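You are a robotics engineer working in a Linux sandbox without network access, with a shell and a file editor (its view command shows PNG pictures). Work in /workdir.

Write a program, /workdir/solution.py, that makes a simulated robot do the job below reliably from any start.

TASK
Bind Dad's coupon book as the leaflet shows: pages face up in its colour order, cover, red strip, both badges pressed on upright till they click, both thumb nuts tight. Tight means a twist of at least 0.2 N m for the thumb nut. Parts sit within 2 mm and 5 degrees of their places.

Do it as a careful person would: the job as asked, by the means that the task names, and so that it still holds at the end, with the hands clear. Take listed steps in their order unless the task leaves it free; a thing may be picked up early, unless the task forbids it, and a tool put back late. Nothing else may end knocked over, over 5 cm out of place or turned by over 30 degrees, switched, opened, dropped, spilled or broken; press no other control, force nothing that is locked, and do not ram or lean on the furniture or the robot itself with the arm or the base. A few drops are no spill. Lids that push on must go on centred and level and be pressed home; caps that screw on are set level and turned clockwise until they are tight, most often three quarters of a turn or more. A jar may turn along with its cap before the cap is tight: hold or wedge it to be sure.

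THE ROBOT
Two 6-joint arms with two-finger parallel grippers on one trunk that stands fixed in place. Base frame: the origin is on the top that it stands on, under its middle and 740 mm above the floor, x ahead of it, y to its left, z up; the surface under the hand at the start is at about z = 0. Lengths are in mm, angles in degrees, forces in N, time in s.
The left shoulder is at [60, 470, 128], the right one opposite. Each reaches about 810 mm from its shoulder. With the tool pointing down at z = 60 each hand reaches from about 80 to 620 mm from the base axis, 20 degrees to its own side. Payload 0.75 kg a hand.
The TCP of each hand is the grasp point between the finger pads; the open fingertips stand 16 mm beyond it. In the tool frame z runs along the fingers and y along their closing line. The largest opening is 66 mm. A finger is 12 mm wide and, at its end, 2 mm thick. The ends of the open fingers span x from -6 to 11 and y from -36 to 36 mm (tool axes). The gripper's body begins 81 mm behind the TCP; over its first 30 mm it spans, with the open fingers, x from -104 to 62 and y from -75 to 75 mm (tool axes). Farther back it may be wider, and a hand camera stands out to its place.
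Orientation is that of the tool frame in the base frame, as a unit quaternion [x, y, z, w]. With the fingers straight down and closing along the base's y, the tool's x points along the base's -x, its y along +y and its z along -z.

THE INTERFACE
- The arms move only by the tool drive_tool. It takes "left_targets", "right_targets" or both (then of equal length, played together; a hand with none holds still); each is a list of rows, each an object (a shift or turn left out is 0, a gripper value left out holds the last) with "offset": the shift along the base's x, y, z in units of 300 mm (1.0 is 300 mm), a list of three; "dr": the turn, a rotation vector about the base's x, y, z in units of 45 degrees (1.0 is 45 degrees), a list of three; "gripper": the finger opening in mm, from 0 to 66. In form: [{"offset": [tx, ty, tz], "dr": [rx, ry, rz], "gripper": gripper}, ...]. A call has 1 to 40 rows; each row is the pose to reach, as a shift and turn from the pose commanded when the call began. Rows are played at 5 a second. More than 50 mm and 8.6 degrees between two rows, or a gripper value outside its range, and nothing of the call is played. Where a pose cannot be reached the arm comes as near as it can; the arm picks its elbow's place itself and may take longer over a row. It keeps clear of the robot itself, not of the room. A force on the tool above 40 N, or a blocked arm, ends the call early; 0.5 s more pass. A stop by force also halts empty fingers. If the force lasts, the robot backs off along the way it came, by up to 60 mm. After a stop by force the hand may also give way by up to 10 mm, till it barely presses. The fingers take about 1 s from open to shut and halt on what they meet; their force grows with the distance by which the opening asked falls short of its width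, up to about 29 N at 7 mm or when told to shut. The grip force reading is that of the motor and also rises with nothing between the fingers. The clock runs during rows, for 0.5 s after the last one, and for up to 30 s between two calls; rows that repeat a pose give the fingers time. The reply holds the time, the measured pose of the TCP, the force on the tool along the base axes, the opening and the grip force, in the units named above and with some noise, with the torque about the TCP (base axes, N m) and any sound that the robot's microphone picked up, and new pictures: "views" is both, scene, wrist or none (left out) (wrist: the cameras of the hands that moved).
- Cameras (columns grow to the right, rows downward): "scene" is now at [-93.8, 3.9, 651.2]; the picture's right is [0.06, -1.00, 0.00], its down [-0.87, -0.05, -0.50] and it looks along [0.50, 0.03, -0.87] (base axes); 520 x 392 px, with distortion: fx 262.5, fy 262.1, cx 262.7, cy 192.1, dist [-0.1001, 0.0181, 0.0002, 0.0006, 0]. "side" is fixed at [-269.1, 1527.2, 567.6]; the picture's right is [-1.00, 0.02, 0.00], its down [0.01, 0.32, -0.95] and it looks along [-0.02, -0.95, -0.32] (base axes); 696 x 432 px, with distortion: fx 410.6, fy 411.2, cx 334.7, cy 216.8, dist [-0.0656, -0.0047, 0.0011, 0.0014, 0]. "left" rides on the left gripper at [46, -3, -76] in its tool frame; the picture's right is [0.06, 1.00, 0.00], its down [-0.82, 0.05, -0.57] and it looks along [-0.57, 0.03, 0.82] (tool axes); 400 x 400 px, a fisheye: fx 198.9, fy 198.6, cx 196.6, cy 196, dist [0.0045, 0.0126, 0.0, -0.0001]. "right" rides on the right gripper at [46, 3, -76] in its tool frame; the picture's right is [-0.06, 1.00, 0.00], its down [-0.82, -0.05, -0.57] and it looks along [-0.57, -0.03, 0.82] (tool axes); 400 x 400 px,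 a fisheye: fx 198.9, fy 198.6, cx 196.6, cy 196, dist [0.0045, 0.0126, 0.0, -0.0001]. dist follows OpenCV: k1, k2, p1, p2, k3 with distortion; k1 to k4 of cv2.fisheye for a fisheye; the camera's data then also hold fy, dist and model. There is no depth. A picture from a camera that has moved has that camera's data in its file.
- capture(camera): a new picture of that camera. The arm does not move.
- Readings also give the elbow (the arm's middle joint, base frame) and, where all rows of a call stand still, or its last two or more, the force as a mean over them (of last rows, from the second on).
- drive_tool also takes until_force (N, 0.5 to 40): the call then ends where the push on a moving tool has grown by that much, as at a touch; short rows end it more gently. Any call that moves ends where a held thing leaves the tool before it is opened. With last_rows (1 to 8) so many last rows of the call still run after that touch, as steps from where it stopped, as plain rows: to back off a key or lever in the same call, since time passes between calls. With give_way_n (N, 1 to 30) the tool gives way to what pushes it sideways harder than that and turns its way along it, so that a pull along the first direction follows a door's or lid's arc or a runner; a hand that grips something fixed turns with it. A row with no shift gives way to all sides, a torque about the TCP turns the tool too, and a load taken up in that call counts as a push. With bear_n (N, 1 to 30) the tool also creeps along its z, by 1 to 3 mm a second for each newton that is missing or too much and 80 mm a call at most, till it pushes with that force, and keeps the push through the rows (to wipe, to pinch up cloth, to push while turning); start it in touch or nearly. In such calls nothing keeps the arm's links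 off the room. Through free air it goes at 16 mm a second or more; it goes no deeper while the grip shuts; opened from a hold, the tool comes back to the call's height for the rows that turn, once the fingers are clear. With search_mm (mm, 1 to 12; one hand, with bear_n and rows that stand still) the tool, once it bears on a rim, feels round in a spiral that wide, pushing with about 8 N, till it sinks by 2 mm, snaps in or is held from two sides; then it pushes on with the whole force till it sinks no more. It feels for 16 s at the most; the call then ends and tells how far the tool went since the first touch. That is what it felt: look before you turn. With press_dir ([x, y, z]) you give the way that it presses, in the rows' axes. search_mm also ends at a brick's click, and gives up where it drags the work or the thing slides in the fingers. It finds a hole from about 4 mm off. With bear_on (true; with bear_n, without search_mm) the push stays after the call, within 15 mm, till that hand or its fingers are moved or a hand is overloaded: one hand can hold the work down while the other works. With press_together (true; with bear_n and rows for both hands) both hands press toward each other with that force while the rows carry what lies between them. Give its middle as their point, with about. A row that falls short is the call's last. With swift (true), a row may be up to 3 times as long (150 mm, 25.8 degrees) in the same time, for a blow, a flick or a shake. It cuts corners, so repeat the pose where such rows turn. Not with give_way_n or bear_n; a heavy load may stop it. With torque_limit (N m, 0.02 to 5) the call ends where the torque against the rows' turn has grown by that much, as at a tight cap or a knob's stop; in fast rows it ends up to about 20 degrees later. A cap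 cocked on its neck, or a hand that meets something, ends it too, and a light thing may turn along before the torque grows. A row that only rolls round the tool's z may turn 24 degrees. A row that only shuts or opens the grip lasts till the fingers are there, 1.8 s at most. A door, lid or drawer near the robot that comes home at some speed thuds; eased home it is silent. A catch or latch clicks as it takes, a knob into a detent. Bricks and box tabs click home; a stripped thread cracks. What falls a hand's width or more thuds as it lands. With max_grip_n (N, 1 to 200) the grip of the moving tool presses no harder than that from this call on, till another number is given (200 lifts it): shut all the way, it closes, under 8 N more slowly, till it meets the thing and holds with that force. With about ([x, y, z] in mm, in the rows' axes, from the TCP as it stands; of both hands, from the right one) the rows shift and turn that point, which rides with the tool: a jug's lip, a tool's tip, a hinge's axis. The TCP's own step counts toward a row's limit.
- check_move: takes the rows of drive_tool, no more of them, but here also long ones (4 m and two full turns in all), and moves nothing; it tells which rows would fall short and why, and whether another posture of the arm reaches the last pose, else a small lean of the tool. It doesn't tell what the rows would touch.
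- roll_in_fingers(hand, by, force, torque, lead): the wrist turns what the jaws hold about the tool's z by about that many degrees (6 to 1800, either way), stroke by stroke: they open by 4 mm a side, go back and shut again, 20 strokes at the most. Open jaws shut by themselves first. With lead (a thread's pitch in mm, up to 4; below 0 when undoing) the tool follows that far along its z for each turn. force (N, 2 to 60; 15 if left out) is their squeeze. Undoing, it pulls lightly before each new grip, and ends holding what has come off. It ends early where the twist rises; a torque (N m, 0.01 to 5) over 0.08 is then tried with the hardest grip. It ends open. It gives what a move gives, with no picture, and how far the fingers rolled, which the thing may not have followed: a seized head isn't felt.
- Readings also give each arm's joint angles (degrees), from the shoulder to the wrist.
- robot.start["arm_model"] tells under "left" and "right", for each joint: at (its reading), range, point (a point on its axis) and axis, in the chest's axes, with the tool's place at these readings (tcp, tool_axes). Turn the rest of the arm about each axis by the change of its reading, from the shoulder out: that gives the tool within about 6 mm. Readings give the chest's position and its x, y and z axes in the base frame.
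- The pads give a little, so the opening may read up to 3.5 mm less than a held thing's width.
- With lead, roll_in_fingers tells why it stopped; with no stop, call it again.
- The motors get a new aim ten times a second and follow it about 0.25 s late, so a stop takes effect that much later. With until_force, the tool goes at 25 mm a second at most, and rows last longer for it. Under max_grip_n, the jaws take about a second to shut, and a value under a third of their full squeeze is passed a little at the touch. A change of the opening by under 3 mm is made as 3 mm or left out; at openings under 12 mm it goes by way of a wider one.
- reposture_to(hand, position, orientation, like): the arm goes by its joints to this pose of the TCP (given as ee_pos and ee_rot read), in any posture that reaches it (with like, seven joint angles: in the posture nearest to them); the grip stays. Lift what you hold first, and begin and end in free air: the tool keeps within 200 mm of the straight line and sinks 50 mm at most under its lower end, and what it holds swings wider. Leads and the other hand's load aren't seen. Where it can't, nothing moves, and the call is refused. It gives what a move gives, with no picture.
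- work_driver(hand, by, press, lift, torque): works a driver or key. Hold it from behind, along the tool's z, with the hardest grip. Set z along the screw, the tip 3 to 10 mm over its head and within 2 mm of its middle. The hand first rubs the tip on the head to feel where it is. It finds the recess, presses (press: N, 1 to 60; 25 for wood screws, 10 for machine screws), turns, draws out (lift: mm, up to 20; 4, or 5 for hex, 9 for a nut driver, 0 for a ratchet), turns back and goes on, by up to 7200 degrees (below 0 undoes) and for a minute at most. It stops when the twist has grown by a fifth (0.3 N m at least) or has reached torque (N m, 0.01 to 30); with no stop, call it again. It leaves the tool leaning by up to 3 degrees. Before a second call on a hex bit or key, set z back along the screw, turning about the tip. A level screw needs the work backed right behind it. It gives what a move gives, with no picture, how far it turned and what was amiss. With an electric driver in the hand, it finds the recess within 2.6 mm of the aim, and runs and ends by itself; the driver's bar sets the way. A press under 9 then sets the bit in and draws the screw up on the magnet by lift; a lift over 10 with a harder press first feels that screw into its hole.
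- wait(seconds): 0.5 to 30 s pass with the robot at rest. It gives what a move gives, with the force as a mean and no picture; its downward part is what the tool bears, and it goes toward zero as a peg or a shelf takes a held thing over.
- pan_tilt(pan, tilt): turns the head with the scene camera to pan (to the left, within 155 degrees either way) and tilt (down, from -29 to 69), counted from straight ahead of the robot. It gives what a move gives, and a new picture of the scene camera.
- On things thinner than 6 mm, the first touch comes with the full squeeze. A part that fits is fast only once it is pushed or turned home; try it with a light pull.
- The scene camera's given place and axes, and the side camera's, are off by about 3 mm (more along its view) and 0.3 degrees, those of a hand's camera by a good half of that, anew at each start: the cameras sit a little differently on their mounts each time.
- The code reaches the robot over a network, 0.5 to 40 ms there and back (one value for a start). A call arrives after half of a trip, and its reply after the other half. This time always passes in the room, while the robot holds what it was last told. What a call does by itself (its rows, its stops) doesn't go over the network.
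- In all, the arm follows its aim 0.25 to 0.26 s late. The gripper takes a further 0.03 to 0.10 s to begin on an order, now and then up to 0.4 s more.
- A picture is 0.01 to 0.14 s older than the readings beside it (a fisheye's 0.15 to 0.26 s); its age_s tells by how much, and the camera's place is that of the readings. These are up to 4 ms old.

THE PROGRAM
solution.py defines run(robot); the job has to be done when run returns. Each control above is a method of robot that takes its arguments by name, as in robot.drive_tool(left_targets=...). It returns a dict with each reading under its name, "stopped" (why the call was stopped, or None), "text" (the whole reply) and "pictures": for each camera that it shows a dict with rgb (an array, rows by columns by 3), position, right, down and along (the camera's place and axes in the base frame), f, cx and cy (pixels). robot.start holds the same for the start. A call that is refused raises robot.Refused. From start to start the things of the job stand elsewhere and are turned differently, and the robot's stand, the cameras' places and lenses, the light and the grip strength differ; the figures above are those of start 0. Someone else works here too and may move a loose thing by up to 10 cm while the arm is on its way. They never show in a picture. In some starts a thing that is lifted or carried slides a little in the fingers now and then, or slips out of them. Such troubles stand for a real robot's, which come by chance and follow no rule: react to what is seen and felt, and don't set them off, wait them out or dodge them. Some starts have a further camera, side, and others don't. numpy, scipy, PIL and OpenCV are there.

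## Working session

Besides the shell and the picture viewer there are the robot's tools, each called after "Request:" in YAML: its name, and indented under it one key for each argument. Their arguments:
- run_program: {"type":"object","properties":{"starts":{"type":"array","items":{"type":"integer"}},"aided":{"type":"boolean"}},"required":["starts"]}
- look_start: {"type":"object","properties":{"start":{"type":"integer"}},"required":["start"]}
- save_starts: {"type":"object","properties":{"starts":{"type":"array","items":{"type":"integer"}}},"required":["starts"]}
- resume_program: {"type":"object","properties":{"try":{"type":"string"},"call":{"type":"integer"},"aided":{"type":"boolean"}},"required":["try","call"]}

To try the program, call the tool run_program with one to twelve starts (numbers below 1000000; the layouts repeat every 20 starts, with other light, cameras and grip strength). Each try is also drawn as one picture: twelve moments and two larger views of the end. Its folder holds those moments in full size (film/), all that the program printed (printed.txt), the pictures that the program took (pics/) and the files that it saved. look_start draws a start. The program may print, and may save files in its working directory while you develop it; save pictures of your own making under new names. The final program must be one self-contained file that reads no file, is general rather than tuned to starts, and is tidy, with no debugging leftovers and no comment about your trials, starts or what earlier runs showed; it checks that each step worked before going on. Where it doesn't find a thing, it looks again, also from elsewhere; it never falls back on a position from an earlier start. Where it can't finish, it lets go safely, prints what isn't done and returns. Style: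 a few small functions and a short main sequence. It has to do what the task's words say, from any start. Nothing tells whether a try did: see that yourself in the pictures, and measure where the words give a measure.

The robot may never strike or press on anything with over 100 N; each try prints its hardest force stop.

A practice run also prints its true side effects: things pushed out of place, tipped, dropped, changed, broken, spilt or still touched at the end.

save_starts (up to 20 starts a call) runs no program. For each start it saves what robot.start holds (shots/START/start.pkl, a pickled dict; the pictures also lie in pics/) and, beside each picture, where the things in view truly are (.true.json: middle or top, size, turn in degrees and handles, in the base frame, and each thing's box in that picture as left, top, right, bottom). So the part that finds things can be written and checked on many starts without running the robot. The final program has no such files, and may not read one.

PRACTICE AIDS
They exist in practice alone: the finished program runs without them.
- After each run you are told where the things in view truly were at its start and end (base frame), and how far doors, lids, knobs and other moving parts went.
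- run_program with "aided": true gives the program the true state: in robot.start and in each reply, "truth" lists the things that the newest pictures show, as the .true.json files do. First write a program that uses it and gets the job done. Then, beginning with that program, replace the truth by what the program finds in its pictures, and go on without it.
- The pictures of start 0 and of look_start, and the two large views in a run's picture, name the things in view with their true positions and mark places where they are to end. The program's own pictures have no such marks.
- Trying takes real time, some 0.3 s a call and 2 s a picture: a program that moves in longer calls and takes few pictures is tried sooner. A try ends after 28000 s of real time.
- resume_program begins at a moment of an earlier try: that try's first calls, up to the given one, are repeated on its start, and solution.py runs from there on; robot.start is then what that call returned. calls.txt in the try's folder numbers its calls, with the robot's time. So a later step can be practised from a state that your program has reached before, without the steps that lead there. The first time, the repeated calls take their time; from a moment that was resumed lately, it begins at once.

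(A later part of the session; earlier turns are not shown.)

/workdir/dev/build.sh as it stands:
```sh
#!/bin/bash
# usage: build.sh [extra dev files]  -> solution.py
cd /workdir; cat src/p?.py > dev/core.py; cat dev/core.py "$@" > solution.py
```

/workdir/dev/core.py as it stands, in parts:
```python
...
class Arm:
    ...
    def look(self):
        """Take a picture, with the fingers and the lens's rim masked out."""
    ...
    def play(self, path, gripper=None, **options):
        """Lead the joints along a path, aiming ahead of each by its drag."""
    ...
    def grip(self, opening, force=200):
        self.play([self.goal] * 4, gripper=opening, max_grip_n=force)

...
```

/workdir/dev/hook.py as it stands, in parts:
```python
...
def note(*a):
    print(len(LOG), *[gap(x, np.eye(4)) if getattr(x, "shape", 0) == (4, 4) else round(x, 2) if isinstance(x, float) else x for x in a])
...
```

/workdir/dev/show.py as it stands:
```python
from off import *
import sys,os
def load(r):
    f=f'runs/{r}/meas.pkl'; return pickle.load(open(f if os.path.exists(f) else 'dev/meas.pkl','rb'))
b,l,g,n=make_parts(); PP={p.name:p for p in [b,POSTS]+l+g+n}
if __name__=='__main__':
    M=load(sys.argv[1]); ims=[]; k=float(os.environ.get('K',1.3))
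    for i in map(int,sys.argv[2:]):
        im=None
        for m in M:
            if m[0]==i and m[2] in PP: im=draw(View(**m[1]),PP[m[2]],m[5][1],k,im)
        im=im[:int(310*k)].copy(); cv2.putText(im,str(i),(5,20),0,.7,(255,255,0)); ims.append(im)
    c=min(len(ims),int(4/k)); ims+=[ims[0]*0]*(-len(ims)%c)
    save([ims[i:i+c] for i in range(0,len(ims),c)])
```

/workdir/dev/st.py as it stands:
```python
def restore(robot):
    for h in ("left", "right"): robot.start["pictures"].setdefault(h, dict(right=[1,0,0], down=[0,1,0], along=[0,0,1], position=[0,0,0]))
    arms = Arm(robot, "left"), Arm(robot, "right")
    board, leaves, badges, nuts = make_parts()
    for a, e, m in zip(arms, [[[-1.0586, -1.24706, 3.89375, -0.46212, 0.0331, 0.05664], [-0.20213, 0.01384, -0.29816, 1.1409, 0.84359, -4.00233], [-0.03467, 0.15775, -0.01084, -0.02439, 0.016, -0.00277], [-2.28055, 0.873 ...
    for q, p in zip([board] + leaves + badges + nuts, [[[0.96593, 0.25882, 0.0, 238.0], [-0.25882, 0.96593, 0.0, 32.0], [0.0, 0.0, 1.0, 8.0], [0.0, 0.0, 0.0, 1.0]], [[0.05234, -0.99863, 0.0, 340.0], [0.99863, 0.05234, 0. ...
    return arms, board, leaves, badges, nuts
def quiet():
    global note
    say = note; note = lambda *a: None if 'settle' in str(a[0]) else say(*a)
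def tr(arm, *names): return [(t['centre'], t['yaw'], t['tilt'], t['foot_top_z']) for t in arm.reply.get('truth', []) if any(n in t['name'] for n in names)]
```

```bash
cd /workdir && cat src/p3.py src/p4.py
```

```text
# -------------------------------------------------------------------- arms

REAL_JOINTS = [0, 1, 3, 4, 5, 6]
TIPS = pose([0, 0, 16, 0, 180, 0])                    # the hand's frame in the tool's
DRAG = np.array([0.11, 0.7, 0.5, 0.18, 0.2, 0.2])     # how far friction holds each joint back
RUN_UP = np.array([1.2, -1.8, -1.6, 2, 2, 2])         # the joints' way into an exact stop
FINGER = np.array([(-13, -2, -1), (3, -2, -1), (-13, 4, -1), (-26, 22, 51),
                   (-33, 60, 71), (28, -2, 66), (28, 0, 91), (28, 60, 91)])
# Likely size of an arm's errors: its stand, its joints' zeros, their sag, its camera's mount
ERROR_SPREAD = np.array([[6, 6, 6, 0.5, 0.5, 0.5], [3] * 6, [0.05, 0.3, 0.3, 0.05, 0.2, 0.05],
                         [2, 2, 3, 0.35, 0.25, 0.25]])
CRUISE = 85


class Arm:
    """One arm with its gripper and camera, and a model of where they truly are."""

    def __init__(self, robot, hand):
        self.robot, self.hand, self.side = robot, hand, 1 if hand == "left" else -1
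        model, chest = robot.start["arm_model"][hand], np.array(robot.start["chest position"])
        self.zero, self.range, points, axes = (np.array(model[key], float)[REAL_JOINTS]
                                               for key in ("at", "range", "point", "axis"))
        self.shoulder = points[1] + chest
        self.twists = np.zeros((6, 4, 4))
        self.twists[:, :3, :3] = np.cross(np.eye(3), unit(axes)[:, None])
        self.twists[:, :3, 3] = np.cross(points + chest, unit(axes))
        turn = Rotation.from_matrix(np.transpose(model["tool_axes"]))
        self.home = pose([*(model["tcp"] + chest), *turn.as_rotvec(degrees=True)]) @ TIPS
        self.errors, self.drag = np.zeros((4, 6)), np.zeros(6)
        self.read(robot.start)
        self.goal = self.joints
        self.mount = inv(self.place) @ camera_of(robot.start["pictures"][hand])

    def nominal(self, joints):
        """The hand's pose as the robot reads it."""
        place = np.eye(4)
        for twist, angle in zip(self.twists, np.radians(joints - self.zero).T[..., None, None]):
            place = place @ (np.eye(4) + np.sin(angle) * twist + (1 - np.cos(angle)) * twist @ twist)
        return place @ self.home

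    def actual(self, joints):
        """The hand's pose with the arm's errors."""
        stand, zeros, sag, _ = self.errors
        return pose(stand) @ self.nominal(joints + zeros + sag * (80 - joints[..., 2:3]) / 40)

    def solve(self, target, joints, model):
        """The joint angles near the given ones that bring the hand to a pose, or None."""
        for _ in range(30):
            error = gap(target, model(joints + np.eye(7, 6, -1) / 1e3))
            if abs(error[0]).max() < 1e-3:
                return joints
            step = np.linalg.lstsq((error[0] - error[1:]).T * 1e3, error[0], rcond=None)[0]
            joints = joints + step * min(1, 15 / abs(step).max())
        return None

    def joints_for(self, target):
        """The joint angles for a pose with the fingers about down, or None if out of reach."""
        x, y, _ = target[:3, 3] - self.shoulder
        swing = np.degrees(np.arctan2(-self.side * y, x))
        roll = (swing + self.side * yaw_of(target) + 180) % 360 - 180
        joints = self.solve(target, np.array([swing, 10, 80, 0, 90, roll]), self.actual)
        inside = joints is not None and np.all(joints == joints.clip(*(self.range + (4, -4)).T))
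        return joints if inside else None

    def handiest(self, *targets):
        """The pose among these that needs the least roll of the wrist."""
        return min(targets, key=lambda target: 999 if (joints := self.joints_for(target)) is None else abs(joints[5]))

    def read(self, reply):
        self.reply, self.opening = reply, reply[self.hand + "_opening"]
        turn = Rotation.from_quat(reply[self.hand + "_ee_rot"]).as_rotvec(degrees=True)
        coarse = np.array(reply[self.hand + "_joint angles"])[REAL_JOINTS]
        fine = self.solve(pose([*reply[self.hand + "_ee_pos"], *turn]) @ TIPS, coarse, self.nominal)
        self.joints = coarse if fine is None else fine

    @property
    def place(self):
        return self.actual(self.joints)

    def camera(self, joints):
        return self.actual(joints) @ self.mount @ pose(self.errors[3])

    def look(self):
        """Take a picture, with the fingers and the lens's rim masked out."""
        self.play([self.goal], views="wrist")
        picture = self.reply["pictures"][self.hand]
        view = View(picture, self.camera(self.joints), np.zeros(picture["rgb"].shape[:2], np.uint8),
                    self.joints)
        cv2.circle(view.clear, (round(picture["cx"]), round(picture["cy"])), 214, 1, -1)
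        for side in (1, -1):
            view.hide(carry(self.place, (FINGER + (0, self.opening / 2, 0)) * (1, side, 1)))
        return view

    def play(self, path, gripper=None, **options):
        """Lead the joints along a path, aiming ahead of each by its drag."""
        for first in range(0, len(path), 40):
            start, rows = self.nominal(self.goal + self.drag) @ inv(TIPS), []
            for joints in path[first:first + 40]:
                self.drag = np.clip(self.drag + 2 * (joints - self.goal), -DRAG, DRAG)
                self.goal = joints
                step = gap(self.nominal(joints + self.drag) @ inv(TIPS), start)
                rows.append({"offset": list(step[:3] / 300), "dr": list(step[3:] / 45)})
            if gripper is not None:
                rows[0]["gripper"] = gripper
            self.read(self.robot.drive_tool(**{self.hand + "_targets": rows}, **options))
            if self.reply["stopped"]:
                self.goal, self.drag = self.joints, np.zeros(6)
                return

    def learn(self, share):
        """Allow for this share of the last miss in the moves to come."""
        self.goal = self.goal + share * (self.joints - self.goal)

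    def line(self, start, target, stride):
        """Joint angles along a straight way of the hand, with the wrist kept in its range."""
        end = self.joints_for(target)
        if end is None:
            raise Trouble(f"{target[:3, 3].round()} is out of the {self.hand} arm's reach")
        origin = self.actual(start)[:3, 3]
        swing = max(abs(end - start).max(), abs((end - start) @ (1, 0, 0, 0, 0, -1)))
        count = int(max(norm(target[:3, 3] - origin) / stride, swing / 7)) + 1
        path = []
        for share in np.arange(1, count + 1) / count:
            joints = start + share * (end - start)
            place = self.actual(joints)
            place[:3, 3] = origin + share * (target[:3, 3] - origin)
            path.append(self.solve(place, joints, self.actual))
        return path

    def move(self, *targets, stride=22, **options):
        path = [self.goal]
        for target in targets:
            path += self.line(path[-1], target, stride)
        self.play(path[1:] + path[-1:], **options)

    def rise(self, height, stride=4, **options):
        """Go straight up, or down if the height is below zero."""
        self.move(at(z=height) @ self.actual(self.goal), stride=stride, **options)

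    def travel(self, target, **options):
        """Go to a pose by a way that is above everything on the table."""
        ends = [at(z=CRUISE - place[2, 3]) @ place
                for place in (self.actual(self.goal), target) if place[2, 3] < CRUISE]
        self.move(*ends, target, **options)
        self.learn(0.5)

    def settle(self, target, within):
        """Stop exactly at a pose. Joints that stick make no small steps, so each try has a run-up."""
        self.move(target)
        joints = self.goal
        for attempt in range(12):
            self.play([joints + RUN_UP * share
                       for share in (0.5, 1, 1, 0.6, 0.35, 0.2, 0.1, 0.04, 0, 0, 0)])
            x, y, z, *turn = gap(target, self.place)
            note("   settle", np.array([x, y, z, *turn]))
            if norm([x, y, z / 5, turn[2] * 0.8]) < within * (1 + attempt / 8):
                return
            self.learn(0.4 if attempt else 0.8)
        raise Trouble(f"the {self.hand} hand does not come to rest where it should")

    def lean(self, depth, **options):
        """Aim deeper than the hand can go, the way the joints give, so that it presses straight down."""
        heights = self.actual(self.joints + np.eye(7, 6, -1) / 1e3)[:, 2, 3]
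        slope = (heights[1:] - heights[0]) * 1e3
        self.play([self.goal - slope * step / (slope @ slope)
                   for step in np.linspace(0, depth, int(abs(depth) / 4) + 2)], **options)

    def grip(self, opening, force=200):
        self.play([self.goal] * 4, gripper=opening, max_grip_n=force)

    def park(self):
        self.travel(at(*self.shoulder[:2], 214) @ at(240), gripper=66)


# ----------------------------------------------------------- finding things

LYING = np.array([5, 5, 1, 0.3, 0.3, 10])       # leeway of a pose that is being refined
UNSURE = np.array([20, 20, 20, 6, 6, 10])
PADS = np.array([(x, y, 0) for x in (-6, -4, -2) for y in (-33, 33)])


def calibrate(arm, views, parts):
    """Fit the arm's errors so that its views agree on the parts and on the open fingertips."""
    sightings = []
    for view in views:
        for index, part in enumerate(parts):
            if norm(part.place[:2, 3] - view.camera[:2, 3]) < 240:
                share, place = refine(view, part, spot(view, part, part.place, 70)[1], UNSURE)
                if share > 0.7:
                    sightings.append((trace(view, part, place, 2), index))
        sightings.append((Edges(view, arm.actual(view.joints), PADS, unit(PADS * (0, -1, 0)), "black", 12), None))

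    def errors(values):
        arm.errors = values[:24].reshape(4, 6)
        places = [part.place @ at(*shift) for part, shift in zip(parts, values[24:].reshape(-1, 4))]
        for view in views:
            view.camera = arm.camera(view.joints)
        return np.concatenate([edges.misses(arm.actual(edges.view.joints) if index is None else places[index])
                               for edges, index in sightings])

    spread = np.r_[ERROR_SPREAD.ravel(), (8, 8, 0.1, 3) * len(parts)]
    values = adjust(errors, 0 * spread, spread, (30, 20, 10, 5, 3, 2, 1, 1, 0.5, 0.5))
    fitting = abs(errors(values)) < 1
    note("cal", arm.hand, len(sightings), len(fitting), fitting.mean(), arm.errors.ravel())
    return fitting.sum() > 600 and fitting.mean() > 0.6


def overview(robot, parts):
    """Find the parts roughly with the head camera."""
    picture = robot.pan_tilt(pan=0, tilt=62)["pictures"]["scene"]
    view = View(picture, camera_of(picture), np.ones(picture["rgb"].shape[:2], np.uint8))
    for part in parts:
        score, part.place = spot(view, part, at(310, 0, part.rest + part.thickness), (180, 560))
        view.hide(carry(part.place, rim(rectangle(*part.size + 16))[0]))
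        note("scene", part.name, score, part.place)


def tour(arm, parts):
    """Views of the arm's side of the table and of its middle, with the hand turned every way."""
    side = arm.side
    x, y = np.mean([part.place[:2, 3] for part in parts if part.place[1, 3] * side > 0], 0)
    for place in (at(x, y, 190), at(x, y, 100, 80 * side), at(260, 60 * side, 150, 70 * side),
                  at(280, 0, 120), at(300, 60 * side, 130, -90 * side),
                  at(x - 30, y - 50 * side, 140, -175 * side), at(x, y, 100, -80 * side)):
        arm.travel(place)
        yield arm.look()
```

```bash
cd /workdir && cat dev/x5.py dev/hook.py dev/state.py
```

```text
HELD = np.array([5, 2, 3, 2, 6, 2]); ABOUT = at(yaw=180)
def measure(view, part, near, reach=20, spread=LYING):
    score, rough = spot(view, part, near, reach)
    share, place = refine(view, part, rough, spread)
    note(" see", part.name, score, share, place, gap(place, near))
    return place
def level(place, z): return at(*place[:2, 3], z, yaw_of(place))
def facing(view, part):
    def evidence(place):
        if part.name == "back board":
            tips = np.vstack([grid(2, 1) + (x, 20, 36) for x in (-51, 39)])
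            rgb, clear = view.sample(view.pixels(carry(place, tips)))
            return ((likeness(rgb, "brass") + 1) * clear).mean()
        return view.sample(view.pixels(carry(place, grid((30, 6), 1) + (0, -17, 0))))[0].std((0, 1)).sum()
    return max(part.place, part.place @ ABOUT, key=evidence)
def pick(arm, part, depth):
    z = part.rest + part.thickness
    for _ in range(2):
        arm.travel(arm.handiest(part.place, part.place @ ABOUT) @ at(z=55), gripper=66)
        view = arm.look()
        part.place = measure(view, part, level(part.place, z), 40)
    if part.size[1] > 50: part.place = facing(view, part)
    part.place = level(part.place, part.place[2, 3])
    grasp = arm.handiest(part.place, part.place @ ABOUT)
    arm.grip(min(66, part.size[1] + 12))
    arm.settle(grasp @ at(z=8), 1.5)
    arm.rise(-8 - depth)
    held = inv(arm.place) @ part.place
    arm.grip(0)
    note(" gripped", arm.opening, arm.reply[arm.hand + "_grasp_force"], held)
    if part.small: held = refine(arm.look(), part, part.place, LYING)[1]; held = inv(arm.place) @ held; note(held)
    arm.rise(30, 6)
    return in_hand(arm, part, held)
def in_hand(arm, part, held, view=None):
    share, place = refine(view or arm.look(), part, arm.place @ held, HELD)
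    note("  held", share, inv(arm.place) @ place)
    return inv(arm.place) @ place
def posts(view, book):
    sh, P = refine(view, POSTS, book @ POSTS.seat, [1.5, 1.5, .05, .05, .05, 1.5]); P = P @ inv(POSTS.seat)
    note("  posts", sh, P, gap(P, book)); return P
def see_book(arm, book, top):
    arm.travel(book @ at(-20, 0, 80, 180), gripper=66); view = arm.look()
    b = measure(view, top, level(book, 0) @ top.seat, 20, [5, 5, 3, 3, 3, 10]) @ inv(top.seat)
    b = measure(view, top, level(book, 0) @ top.seat) @ inv(top.seat)
    return posts(view, level(b, b[2, 3]))
def run(robot):
    arms = Arm(robot, "left"), Arm(robot, "right")
    board, leaves, badges, nuts = make_parts()
    for arm in arms: arm.park()
    overview(robot, [board] + leaves + badges + nuts)
    for arm in arms:
        calibrate(arm, list(tour(arm, leaves)), [board] + leaves); arm.park()
    pickle.dump(([a.errors for a in arms], [a.mount for a in arms], [p.place for p in [board] + leaves + badges + nuts]), open('state.pkl', 'wb'))
    nearest = lambda part: min(arms, key=lambda arm: norm(arm.shoulder - part.place[:3, 3]))
    arm = nearest(board)
    book = at(235, np.mean([p.place[1, 3] for p in leaves]) / 2, 0, 180)
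    held = pick(arm, board, 5); top = board
    arm.travel(book @ top.seat @ at(z=12) @ inv(held)); arm.rise(-13, 3)
    arm.grip(66); arm.rise(30, 6)
    book = see_book(arm, book, top)
    for leaf in leaves:
        if nearest(leaf) is not arm:
            arm.park(); arm = nearest(leaf); book = see_book(arm, book, top)
        note("=====", leaf.name, arm.reply["clock"])
        held = pick(arm, leaf, 4 if leaf.name == 'strip' else 6)
        for attempt in range(5):
            arm.travel(arm.handiest(*(book @ at(0, 20, 66, yaw) @ at(30) for yaw in (90, -90))))
            view = arm.look(); held = in_hand(arm, leaf, held, view)
            view.hide(carry(arm.place @ held, rim(leaf.outline)[0]))
            sh, T = refine(view, top, book @ top.seat, LYING * [1, 1, .3, 1, 1, 1]); b = T @ inv(top.seat); note("  cross", sh, gap(b, book))
            book = posts(view, level(b, book[2, 3]))
            over = book @ leaf.seat @ at(z=POST_TOP + 1 + leaf.thickness - leaf.seat[2, 3])
            arm.move(over @ at(z=12) @ inv(held))
            arm.settle(over @ inv(held), 0.5)
            arm.rise(-8, 3)
            held = in_hand(arm, leaf, held)
            g = gap(arm.place @ held, over); note("  PROBE", g)
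            if g[2] < -5: break
            arm.rise(15)
        else: return
        while (left := arm.place[2, 3] - book[2, 3] - top.seat[2, 3] - 1.5) > 1:
            arm.rise(-min(left, 9), 3); lag = gap(arm.place, arm.actual(arm.goal)); note("  down", left, lag, gap(arm.place @ held, over))
            if lag[2] > 6: break
        in_hand(arm, leaf, held)
        arm.grip(min(66, leaf.size[1] + 10)); arm.rise(30, 6)
        top = leaf
        book = see_book(arm, book, top)
    arm.park()


import pickle, traceback
np.set_printoptions(precision=2, suppress=True, linewidth=200)
LOG = []; KNOWN = ['', 'clock', 'chest position', 'chest axes', 'head pan, tilt', 'truth', 'pictures', 'text', 'stopped', 'stops so far']
def note(*a):
    print(len(LOG), *[gap(x, np.eye(4)) if getattr(x, "shape", 0) == (4, 4) else round(x, 2) if isinstance(x, float) else x for x in a])
class Spy:
    def __init__(s, robot): s.robot, s.start, s.Refused = robot, robot.start, robot.Refused
    def __getattr__(s, name):
        def call(**kw):
            r = getattr(s.robot, name)(**kw); LOG.append((name, kw, r))
            if r['stopped']: note('STOPPED', r['stopped'])
            for l in r['text'].split('\n'):
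                if l.split(':')[0] not in KNOWN and not l.startswith(('left_', 'right_', 'stopped')) and 'picture' not in l and 'joints allow' not in l: note('TEXT', l[:300], [k for k in r if k not in KNOWN and not k.startswith(('left', 'right'))])
            return r
        return call
_run = run
def run(robot):
    try: _run(Spy(robot))
    except Exception: print(traceback.format_exc())
    finally: pickle.dump((robot.start, LOG), open('log.pkl', 'wb'))
# state.py RUN -> prints code that restores the calibrated state
import sys,pickle,numpy as np
e,m,p=pickle.load(open(f'runs/{sys.argv[1]}/state.pkl','rb'))
L=lambda a: np.round(a,5).tolist()
print(f'''
def restore(robot):
    for h in ("left", "right"): robot.start["pictures"].setdefault(h, dict(right=[1,0,0], down=[0,1,0], along=[0,0,1], position=[0,0,0]))
    arms = Arm(robot, "left"), Arm(robot, "right")
    board, leaves, badges, nuts = make_parts()
    for a, e, m in zip(arms, {L(e)}, {L(m)}): a.errors, a.mount = np.array(e), np.array(m)
    for q, p in zip([board] + leaves + badges + nuts, {L(p)}): q.place = np.array(p)
    return arms, board, leaves, badges, nuts
def quiet():
    global note
    say = note; note = lambda *a: None if 'settle' in str(a[0]) else say(*a)
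def tr(arm, *names): return [(t['centre'], t['yaw'], t['tilt'], t['foot_top_z']) for t in arm.reply.get('truth', []) if any(n in t['name'] for n in names)]
''')
```

```bash
cd /workdir && cat dev/x7.py dev/x8.py; cat dev/t18.py
```

```text
def rep(arm, tag, *names):
    note(tag, arm.place, arm.reply[arm.hand + '_ft_force'], arm.reply[arm.hand + '_torque'], arm.opening, tr(arm, *names))
def cross(arm, book, cover, strip):
    arm.travel(arm.handiest(*(book @ at(0, 0, 66, yaw) @ at(35) for yaw in (90, -90))))
    view = arm.look(); view.hide(carry(book @ strip.seat, rim(rectangle(146, 22))[0]))
    sh, T = refine(view, cover, book @ cover.seat, LYING); note('cover', sh, T)
    return level(T, T[2, 3]) @ inv(cover.seat)
def run(robot):
    arms, board, leaves, badges, nuts = restore(robot); quiet()
    cover, strip = leaves[-2:]; book = at(235.8, 24, 0, -178.5)
    arm, badge = arms[1], badges[1]
    sh, T = refine(arm.look(), badge, arm.place @ at(0, 0, 42 - arm.place[2, 3], 180), LYING * [1, 1, .1, 1, 1, 1]); note(sh, inv(arm.place) @ T, gap(T, book @ badge.seat))
    arm.play([arm.goal] * 3, bear_n=25, search_mm=4); rep(arm, 'search'); arm.look(); rep(arm, 'search', 'heart', 'front')
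    arm.grip(32); arm.rise(30); arm.rise(30); arm.goal = arm.joints; book = cross(arm, book, cover, strip); rep(arm, 'end', badge.name, 'front')
    measure(arm.look(), badge, book @ badge.seat)
    nut = nuts[0]; nut.place = at(*nut.place[:3, 3]); note(nut.place)
    if nut.place[0, 3] < 200: nut.rest = 0
    global HELD
    HELD = np.array([.1, 2, 5, .3, .3, 2])
    held = pick(arm, nut, 9)
    book = cross(arm, book, cover, strip); held = in_hand(arm, nut, held); held = at(*held[:3, 3])
    seat = book @ nut.seat @ ABOUT @ inv(held); note('seat', seat)
    arm.move(at(z=30) @ seat); arm.settle(at(z=15) @ seat, .5)
    for i in range(3): arm.rise(-4, 3); arm.look(); rep(arm, 'down', 'nut')
    for i in range(4):
        arm.play([arm.goal + (0, 0, 0, 0, 0, 8 * k * -arm.side) for k in (1, 2, 3, 3)]); arm.look(); rep(arm, 'turn', 'nut')
def rep(arm, tag, *names):
    note(tag, arm.place, arm.reply[arm.hand + '_ft_force'], arm.reply[arm.hand + '_torque'], arm.opening, tr(arm, *names))
def cross(arm, book, cover, strip):
    arm.travel(arm.handiest(*(book @ at(0, 0, 66, yaw) @ at(35) for yaw in (90, -90))))
    view = arm.look(); view.hide(carry(book @ strip.seat, rim(rectangle(146, 22))[0]))
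    sh, T = refine(view, cover, book @ cover.seat, LYING); note('cover', sh, T)
    return level(T, T[2, 3]) @ inv(cover.seat)
def run(robot):
    arms, board, leaves, badges, nuts = restore(robot); quiet(); arm = arms[1]
    for i in range(4):
        arm.read(robot.roll_in_fingers(hand='right', by=720, force=25, torque=.35, lead=1)); r = arm.reply; arm.goal = arm.joints
        arm.look(); rep(arm, 'rolled', 'nut', 'back'); note(r['clock'])
        if r['stopped']: break
from show import *
from scipy.optimize import minimize
acc=[]
G=grid(8.01,.1); mask=norm(G,axis=2)<9.3
for r,calls in (('016_start3',(65,67)),('017_start3',(9,11)),('018_start3',(1,))):
  for i,v,n,g,sp,(sh,T) in load(r):
    if i in calls and 'heart' in n:
        v=View(**v)
        def im(p):
            a=v.sample(v.pixels(carry(T@at(p[0],0,0,p[1]),G)))[0][...,1]; lo,hi=np.percentile(a[mask],(25,85)); return (a-lo)/(hi-lo)
        p=minimize(lambda p:(((im(p)-im(p)[:,::-1])*mask)**2).sum(),[0,0],method='Nelder-Mead',options=dict(initial_simplex=[[0,0],[.5,0],[0,-3]])).x
        print(r,i,p,yaw_of(T)+p[1]); acc.append(im(p))
a=np.mean(acc,0); a=(a+a[:,::-1])/2
for t in range(0,181,10):
    d=np.array([np.sin(np.radians(t)),-np.cos(np.radians(t))]); rr=np.arange(0,9,.02); P=(0,1)+rr[:,None]*d
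    val=cv2.remap(a.astype(np.float32),*((P/.1+len(a)//2).T.astype(np.float32)[:,None]),1)[0]; print(t,P[np.argmax(val<.5)],end='; ')
```

```bash
cd /workdir && cat > dev/x9.py <<'EOF'
def rep(arm, tag, *names):
    note(tag, arm.place, arm.joints[5].round(1), arm.reply[arm.hand + '_ft_force'], arm.reply[arm.hand + '_torque'], arm.opening, tr(arm, *names))
def roll(arm, to, step=20, **options):
    n = int(abs(to - arm.goal[5]) / step) + 1
    arm.play([np.r_[arm.goal[:5], a] for a in [*np.linspace(arm.goal[5], to, n + 1)[1:], to]], **options)
def run(robot):
    arms, board, leaves, badges, nuts = restore(robot); quiet(); arm = arms[1]
    rep(arm, 'start', 'nut'); note(arm.range)
    for i in range(8):
        arm.grip(34); roll(arm, 0); roll(arm, -85); arm.grip(0); rep(arm, 'gripped')
        roll(arm, 85, 12, torque_limit=.35); stopped = arm.reply['stopped']; rep(arm, 'turned')
        arm.look(); rep(arm, 'seen', 'nut', 'back')
        if stopped: break
EOF
dev/build.sh dev/x5.py dev/st.py dev/x9.py dev/hook.py; tail -12 runs/018_start3/calls.txt | cut -c1-200; tail -12 runs/018_start3/printed.txt | cut -c1-330
```

```text
439 936.3 s drive_tool
440 937.0 s drive_tool
441 938.1 s drive_tool
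442 938.8 s drive_tool
443 940.2 s drive_tool
444 940.9 s drive_tool
445 942.2 s drive_tool
446 942.9 s drive_tool
447 944.3 s drive_tool
448 945.0 s drive_tool
449 946.3 s drive_tool
450 947.0 s drive_tool
19 [ 1.71  0.17  7.49  0.37  0.09 -1.06]
21   held 0.9 [ 1.71  0.22  7.56  0.37  0.09 -1.07]
23 cover 0.94 [ 233.99   20.37   28.41    0.     -0.01 -175.53]
24   held 0.97 [ 1.71  0.26  7.55  0.37  0.1  -1.07]
24 seat [278.72   3.54  39.86   0.     0.     4.47]
32 down [279.28   3.55  53.3    0.04  -0.     4.29] [1.1, 1.6, 7.0] [-0.29, 0.22, -0.05] 23.3 [([284.0, 2.0, 53.0], -104.0, 1, [46.0, 61.0]), ([339.0, -157.0, 13.0], -89.0, 0, [6.0, 20.0])]
34 down [279.46   2.98  46.82  -0.08  -0.01   4.26] [1.7, 3.1, 3.9] [-0.27, 0.23, -0.02] 23.3 [([284.0, 1.0, 47.0], -104.0, 1, [40.0, 54.0]), ([339.0, -157.0, 13.0], -89.0, 0, [6.0, 20.0])]
36 down [279.77   2.88  45.32  -0.07  -0.01   4.37] [3.9, 8.8, 11.7] [-0.42, 0.31, -0.02] 23.1 [([284.0, 1.0, 45.0], -104.0, 0, [38.0, 52.0]), ([339.0, -157.0, 13.0], -89.0, 0, [6.0, 20.0])]
38 turn [279.81   3.4   45.23   0.    -0.68 -19.23] [0.8, 1.2, 6.2] [-0.1, 0.17, 0.0] 23.1 [([284.0, 1.0, 45.0], -128.0, 0, [38.0, 52.0]), ([339.0, -157.0, 13.0], -89.0, 0, [6.0, 20.0])]
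40 turn [280.05   3.49  45.06  -0.43  -1.1  -43.26] [-4.7, -12.2, 4.3] [0.24, 0.06, 0.03] 23.1 [([284.0, 0.0, 45.0], -152.0, 0, [38.0, 52.0]), ([339.0, -157.0, 13.0], -89.0, 0, [6.0, 20.0])]
42 turn [280.56   2.62  45.01  -0.67  -1.62 -67.6 ] [-3.4, -7.9, 3.6] [0.28, -0.01, 0.05] 23.1 [([284.0, -1.0, 45.0], -177.0, 0, [38.0, 52.0]), ([339.0, -157.0, 13.0], -89.0, 0, [6.0, 20.0])]
44 turn [280.71   2.65  44.83  -1.22  -2.11 -91.7 ] [-5.0, -13.4, 3.6] [0.39, -0.02, 0.05] 23.1 [([284.0, -1.0, 45.0], 159.0, 0, [38.0, 52.0]), ([339.0, -157.0, 13.0], -89.0, 0, [6.0, 20.0])]
```

Request:
resume_program:
  try: "018_start3"
  call: 440
  aided: true

```text
start 3: the program ran to its end; ended at 1025 s after 48 calls; force stops 0; side effects: bk nut0 is still touched; picture: runs/020_start3/film.png
truly, at the start (base frame, mm): book back board middle [239.0, 31.0, 23.0], turned -15.0 degrees; coupon page middle [342.0, 377.0, 20.0], turned -93.0 degrees; coupon page middle [372.0, 236.0, 20.0], turned -3.0 degrees; coupon page middle [437.0, -319.0, 20.0], turned -89.0 degrees; coupon page middle [253.0, 381.0, 20.0], turned -93.0 degrees; coupon page middle [257.0, -323.0, 20.0], turned -89.0 degrees; coupon page middle [432.0, 372.0, 20.0], turned -93.0 degrees; book front board middle [347.0, -315.0, 22.0], turned -89.0 degrees; spine strip middle [345.0, -208.0, 21.0], turned 1.0 degrees; star badge middle [236.0, 243.0, 11.0], turned -93.0 degrees; thumb nut middle [188.0, -311.0, 7.0], turned -114.0 degrees; heart badge middle [444.0, -155.0, 11.0], turned -89.0 degrees; thumb nut middle [339.0, -157.0, 13.0], turned -89.0 degrees; page tray middle [340.0, 333.0, 9.0], turned -93.0 degrees; cover tray middle [346.0, -270.0, 9.0], turned -89.0 degrees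; coupon book leaflet middle [620.0, 4.0, 133.0], turned -87.0 degrees
truly, at the end (base frame, mm): book back board middle [231.0, 19.0, 24.0], turned -180.0 degrees; coupon page middle [231.0, 19.0, 10.0], turned -180.0 degrees; coupon page middle [231.0, 18.0, 13.0], turned -180.0 degrees; coupon page middle [231.0, 18.0, 16.0], turned -179.0 degrees; coupon page middle [231.0, 18.0, 19.0], turned -180.0 degrees; coupon page middle [231.0, 18.0, 22.0], turned -180.0 degrees; coupon page middle [231.0, 19.0, 25.0], turned -180.0 degrees; book front board middle [236.0, 19.0, 30.0], turned -179.0 degrees; spine strip middle [236.0, -1.0, 32.0], turned -179.0 degrees; star badge middle [290.0, 32.0, 34.0], turned 109.0 degrees; thumb nut middle [282.0, -1.0, 43.0], turned -37.0 degrees; heart badge middle [182.0, 29.0, 34.0], turned 177.0 degrees; thumb nut middle [339.0, -157.0, 13.0], turned -89.0 degrees; page tray middle [341.0, 334.0, 9.0], turned -93.0 degrees; cover tray middle [346.0, -270.0, 9.0], turned -89.0 degrees; coupon book leaflet middle [620.0, 4.0, 133.0], turned -87.0 degrees
4   1.43  42.37  -0.79  -0.32 -19.1 ] 84.9 [0.3, -0.2, 0.6] [0.15, 0.06, 0.08] 23.9 [([231.0, 18.0, 23.0], -178.0, 0, [0.0, 47.0]), ([283.0, -1.0, 44.0], 102.0, 0, [37.0, 51.0]), ([339.0, -157.0, 13.0], -89.0, 0, [6.0, 20.0])]
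22 gripped [278.62  -1.43  41.82   1.42   2.   151.07] -86.0 [-5.5, -13.8, 0.6] [0.22, -0.02, 0.01] 24.8 []
23 turned [278.89   0.61  41.92  -1.26  -0.21 -18.98] 84.9 [-0.9, -3.1, 1.1] [-0.07, 0.22, 0.02] 24.8 []
24 seen [278.89   0.61  41.92  -1.26  -0.21 -18.98] 84.9 [-1.2, -3.9, 0.9] [-0.07, 0.26, 0.05] 24.8 [([231.0, 17.0, 24.0], -179.0, 1, [0.0, 48.0]), ([282.0, -2.0, 45.0], -70.0, 1, [37.0, 52.0]), ([339.0, -157.0, 13.0], -89.0, 0, [6.0, 20.0])]
28 gripped [278.36  -0.72  42.49   1.26   1.85 150.96] -85.8 [-6.8, -12.4, 0.1] [0.22, -0.05, -0.01] 24.8 []
29 turned [280.32   1.36  41.83  -0.9    0.03 -18.97] 84.6 [0.6, 0.3, 1.9] [0.34, 0.05, 0.05] 24.8 []
30 seen [280.32   1.36  41.83  -0.9    0.03 -18.97] 84.6 [-0.4, -0.3, 0.9] [0.3, 0.02, 0.03] 24.8 [([231.0, 18.0, 24.0], -179.0, 0, [0.0, 47.0]), ([283.0, -1.0, 44.0], 121.0, 0, [37.0, 51.0]), ([339.0, -157.0, 13.0], -89.0, 0, [6.0, 20.0])]
34 gripped [278.76   0.45  41.8    1.26   2.01 150.96] -85.8 [-6.4, -14.2, -0.4] [0.28, -0.08, -0.01] 23.1 []
35 turned [279.23   1.23  41.37  -0.79  -0.21 -18.87] 84.7 [-0.6, -2.1, 0.5] [0.45, 0.08, 0.02] 23.1 []
36 seen [279.33   1.23  41.37  -0.79  -0.21 -18.87] 84.7 [-0.7, -2.8, 0.4] [0.44, 0.08, 0.0] 23.1 [([231.0, 18.0, 23.0], -179.0, 0, [0.0, 47.0]), ([282.0, -1.0, 43.0], -43.0, 0, [36.0, 50.0]), ([339.0, -157.0, 13.0], -89.0, 0, [6.0, 20.0])]
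40 gripped [278.75  -0.01  43.19   1.26   1.85 151.08] -85.9 [-6.1, -13.9, 1.3] [0.24, -0.09, -0.02] 23.3 []
41 turned [279.03   2.37  42.36  -0.67  -0.2  -18.53] 84.4 [-1.6, -5.6, 0.5] [0.42, 0.06, 0.0] 23.1 []
42 seen [279.03   2.37  42.36  -0.67  -0.2  -18.53] 84.4 [-2.5, -5.7, -0.5] [0.41, 0.03, 0.0] 23.1 [([231.0, 19.0, 23.0], -179.0, 0, [0.0, 47.0]), ([283.0, 0.0, 43.0], 141.0, 0, [36.0, 50.0]), ([339.0, -157.0, 13.0], -89.0, 0, [6.0, 20.0])]
46 gripped [277.76  -0.23  43.18   1.26   1.86 151.07] -85.8 [-6.8, -14.5, -0.1] [0.25, -0.06, 0.01] 24.4 []
47 turned [278.65   1.28  42.87  -0.91  -0.33 -18.98] 85.0 [-4.0, -8.6, -0.2] [0.22, 0.08, 0.03] 23.3 []
48 seen [278.75   1.28  42.87  -0.91  -0.33 -18.98] 85.0 [-4.4, -9.4, -0.1] [0.16, 0.08, 0.01] 23.3 [([231.0, 19.0, 24.0], -180.0, 0, [0.0, 47.0]), ([282.0, -1.0, 43.0], -37.0, 0, [36.0, 50.0]), ([339.0, -157.0, 13.0], -89.0, 0, [6.0, 20.0])]
```

```bash
cd /workdir && cat runs/020_start3/printed.txt | cut -c1-260; python3 - <<'EOF'
import pickle
s,L=pickle.load(open('runs/020_start3/log.pkl','rb'))
print(L[-1][2]['text'][:3000])
print([t for t in L[-1][2]['truth'] if 'nut' in t['name']])
EOF
```

```text
0 start [279.26   3.08  46.91  -0.08  -0.01   4.26] 61.4 [1.2, 2.6, 4.3] [-0.27, 0.16, -0.04] 23.3 [([284.0, 1.0, 47.0], -104.0, 1, [40.0, 54.0]), ([339.0, -157.0, 13.0], -89.0, 0, [6.0, 20.0])]
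0 [[-175.  175.]
 [-104.   70.]
 [   2.  178.]
 [-175.  175.]
 [-105.  126.]
 [-175.  175.]]
4 gripped [278.78   0.41  42.18   1.26   1.7  150.85] -85.7 [-6.3, -13.8, 0.0] [0.21, -0.03, -0.01] 24.1 []
5 turned [279.81   0.81  41.79  -0.91  -0.21 -19.1 ] 84.9 [-1.6, -5.2, 0.5] [0.06, -0.01, 0.03] 23.1 []
6 seen [279.81   0.81  41.79  -0.91  -0.21 -19.23] 85.0 [-0.3, -2.4, 1.5] [-0.01, 0.07, 0.03] 23.1 [([231.0, 17.0, 24.0], -178.0, 0, [0.0, 47.0]), ([283.0, -1.0, 45.0], 91.0, 0, [38.0, 52.0]), ([339.0, -157.0, 13.0], -89.0, 0, [6.0, 20.0])]
10 gripped [279.25  -0.04  42.11   1.27   2.   151.32] -86.2 [-6.3, -13.4, -0.1] [0.14, -0.07, 0.0] 23.3 []
11 turned [279.43   1.74  41.48  -0.79  -0.21 -18.76] 84.6 [-1.8, -3.9, -0.5] [0.43, 0.02, 0.06] 23.1 []
12 seen [279.43   1.74  41.48  -0.79  -0.21 -18.76] 84.6 [-1.2, -2.2, -0.3] [0.45, -0.05, -0.01] 23.1 [([231.0, 18.0, 23.0], -178.0, 0, [0.0, 47.0]), ([283.0, 0.0, 45.0], -84.0, 0, [38.0, 52.0]), ([339.0, -157.0, 13.0], -89.0, 0, [6.0, 20.0])]
16 gripped [278.72   0.7   43.     1.43   1.85 151.19] -86.1 [-5.2, -10.2, -0.5] [0.14, -0.03, -0.01] 24.4 []
17 turned [280.24   1.43  42.37  -0.79  -0.32 -19.1 ] 84.9 [-0.4, 0.9, 0.6] [0.15, 0.07, 0.01] 23.9 []
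18 seen [280.24   1.43  42.37  -0.79  -0.32 -19.1 ] 84.9 [0.3, -0.2, 0.6] [0.15, 0.06, 0.08] 23.9 [([231.0, 18.0, 23.0], -178.0, 0, [0.0, 47.0]), ([283.0, -1.0, 44.0], 102.0, 0, [37.0, 51.0]), ([339.0, -157.0, 13.0], -89.0, 0, [6.0, 20.0])]
22 gripped [278.62  -1.43  41.82   1.42   2.   151.07] -86.0 [-5.5, -13.8, 0.6] [0.22, -0.02, 0.01] 24.8 []
23 turned [278.89   0.61  41.92  -1.26  -0.21 -18.98] 84.9 [-0.9, -3.1, 1.1] [-0.07, 0.22, 0.02] 24.8 []
24 seen [278.89   0.61  41.92  -1.26  -0.21 -18.98] 84.9 [-1.2, -3.9, 0.9] [-0.07, 0.26, 0.05] 24.8 [([231.0, 17.0, 24.0], -179.0, 1, [0.0, 48.0]), ([282.0, -2.0, 45.0], -70.0, 1, [37.0, 52.0]), ([339.0, -157.0, 13.0], -89.0, 0, [6.0, 20.0])]
28 gripped [278.36  -0.72  42.49   1.26   1.85 150.96] -85.8 [-6.8, -12.4, 0.1] [0.22, -0.05, -0.01] 24.8 []
29 turned [280.32   1.36  41.83  -0.9    0.03 -18.97] 84.6 [0.6, 0.3, 1.9] [0.34, 0.05, 0.05] 24.8 []
30 seen [280.32   1.36  41.83  -0.9    0.03 -18.97] 84.6 [-0.4, -0.3, 0.9] [0.3, 0.02, 0.03] 24.8 [([231.0, 18.0, 24.0], -179.0, 0, [0.0, 47.0]), ([283.0, -1.0, 44.0], 121.0, 0, [37.0, 51.0]), ([339.0, -157.0, 13.0], -89.0, 0, [6.0, 20.0])]
34 gripped [278.76   0.45  41.8    1.26   2.01 150.96] -85.8 [-6.4, -14.2, -0.4] [0.28, -0.08, -0.01] 23.1 []
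35 turned [279.23   1.23  41.37  -0.79  -0.21 -18.87] 84.7 [-0.6, -2.1, 0.5] [0.45, 0.08, 0.02] 23.1 []
36 seen [279.33   1.23  41.37  -0.79  -0.21 -18.87] 84.7 [-0.7, -2.8, 0.4] [0.44, 0.08, 0.0] 23.1 [([231.0, 18.0, 23.0], -179.0, 0, [0.0, 47.0]), ([282.0, -1.0, 43.0], -43.0, 0, [36.0, 50.0]), ([339.0, -157.0, 13.0], -89.0, 0, [6.0, 20.0])]
40 gripped [278.75  -0.01  43.19   1.26   1.85 151.08] -85.9 [-6.1, -13.9, 1.3] [0.24, -0.09, -0.02] 23.3 []
41 turned [279.03   2.37  42.36  -0.67  -0.2  -18.53] 84.4 [-1.6, -5.6, 0.5] [0.42, 0.06, 0.0] 23.1 []
42 seen [279.03   2.37  42.36  -0.67  -0.2  -18.53] 84.4 [-2.5, -5.7, -0.5] [0.41, 0.03, 0.0] 23.1 [([231.0, 19.0, 23.0], -179.0, 0, [0.0, 47.0]), ([283.0, 0.0, 43.0], 141.0, 0, [36.0, 50.0]), ([339.0, -157.0, 13.0], -89.0, 0, [6.0, 20.0])]
46 gripped [277.76  -0.23  43.18   1.26   1.86 151.07] -85.8 [-6.8, -14.5, -0.1] [0.25, -0.06, 0.01] 24.4 []
47 turned [278.65   1.28  42.87  -0.91  -0.33 -18.98] 85.0 [-4.0, -8.6, -0.2] [0.22, 0.08, 0.03] 23.3 []
48 seen [278.75   1.28  42.87  -0.91  -0.33 -18.98] 85.0 [-4.4, -9.4, -0.1] [0.16, 0.08, 0.01] 23.3 [([231.0, 19.0, 24.0], -180.0, 0, [0.0, 47.0]), ([282.0, -1.0, 43.0], -37.0, 0, [36.0, 50.0]), ([339.0, -157.0, 13.0], -89.0, 0, [6.0, 20.0])]
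clock: 1024.5
left_ee_pos: [303.4, 472.8, 235.8]
left_ee_rot: [-0.029, 0.999, 0.019, 0.006]
left_ft_force: [-0.2, 0.1, -1.1]
left_mean force: [-0.12, 0.12, -0.9]
left_torque: [-0.07, -0.08, -0.02]
left_opening: 65.5
left_grasp_force: 0.1
left_joint angles: [1.2, -22.2, 0.0, 110.8, -2.2, 90.9, 4.4]
left_elbow: [2.0, 471.0, 427.9]
right_ee_pos: [278.3, 7.2, 56.9]
right_ee_rot: [0.161, 0.987, 0.007, 0.017]
right_ft_force: [-4.4, -9.4, -0.1]
right_mean force: [-4.02, -8.5, 0.35]
right_torque: [0.16, 0.08, 0.01]
right_opening: 23.3
right_grasp_force: 32.8
right_joint angles: [66.1, 37.4, 0.0, 66.9, -1.7, 74.5, 84.9]
right_elbow: [153.0, -260.1, 330.0]
right joints allow a turn about the tool's z of: [90.0, -260.0]
chest position: [-0.1, -0.1, 127.9]
chest axes: [[1.0, 0.0, 0.0], [0.0, 1.0, 0.0], [0.0, 0.0, 1.0]]
head pan, tilt: [-0.1, 62.0]
[{'name': 'thumb nut', 'centre': [282.0, -1.0, 43.0], 'size': [26.0, 26.0, 14.0], 'yaw': -37.0, 'tilt': 0, 'foot_top_z': [36.0, 50.0]}, {'name': 'thumb nut', 'centre': [339.0, -157.0, 13.0], 'size': [26.0, 26.0, 14.0], 'yaw': -89.0, 'tilt': 0, 'foot_top_z': [6.0, 20.0]}]
```

View /workdir/runs/020_start3/film.png

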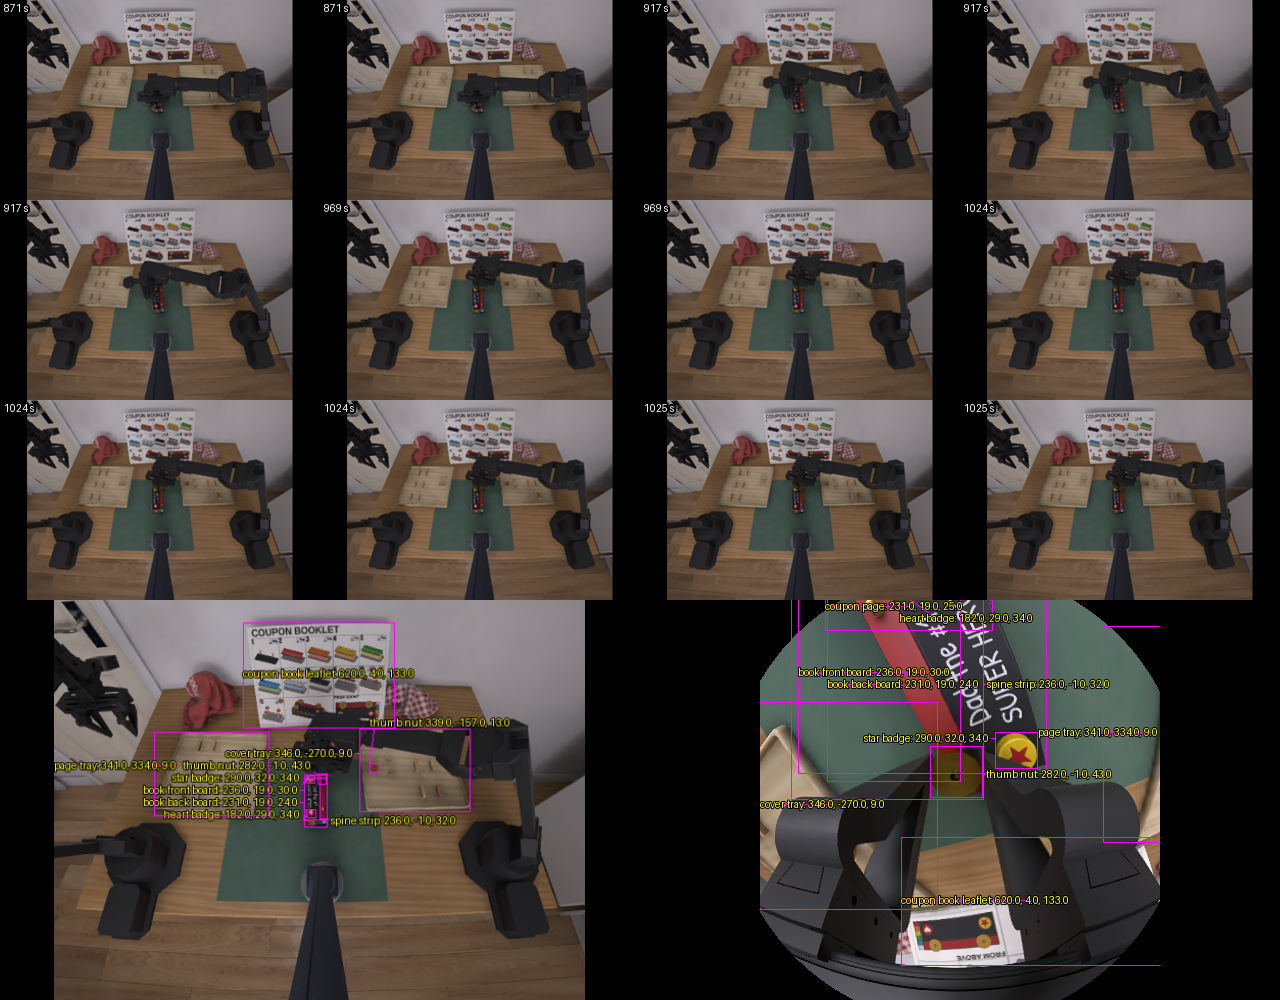

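```bash
cd /workdir && cat > dev/x9.py <<'EOF'
def rep(arm, tag, *names):
    note(tag, arm.place, arm.joints[5].round(1), arm.reply[arm.hand + '_ft_force'], arm.reply[arm.hand + '_torque'], arm.opening, tr(arm, *names)[:2])
def roll(arm, to, step=20, **options):
    n = int(abs(to - arm.goal[5]) / step) + 1
    arm.play([np.r_[arm.goal[:5], a] for a in [*np.linspace(arm.goal[5], to, n + 1)[1:], to]], **options)
def run(robot):
    arms, board, leaves, badges, nuts = restore(robot); quiet(); arm = arms[1]
    rep(arm, 'start', 'nut')
    for i in range(10):
        arm.grip(34); roll(arm, 0); roll(arm, -85); arm.grip(0); rep(arm, 'gripped')
        roll(arm, 85, 12, torque_limit=.35); stopped = arm.reply['stopped']; rep(arm, 'turned')
        arm.look(); rep(arm, 'seen', 'nut', 'back')
        if stopped: break
EOF
dev/build.sh dev/x5.py dev/st.py dev/x9.py dev/hook.py; tail -1 runs/020_start3/calls.txt
```

```text
488 1024.5 s drive_tool
```

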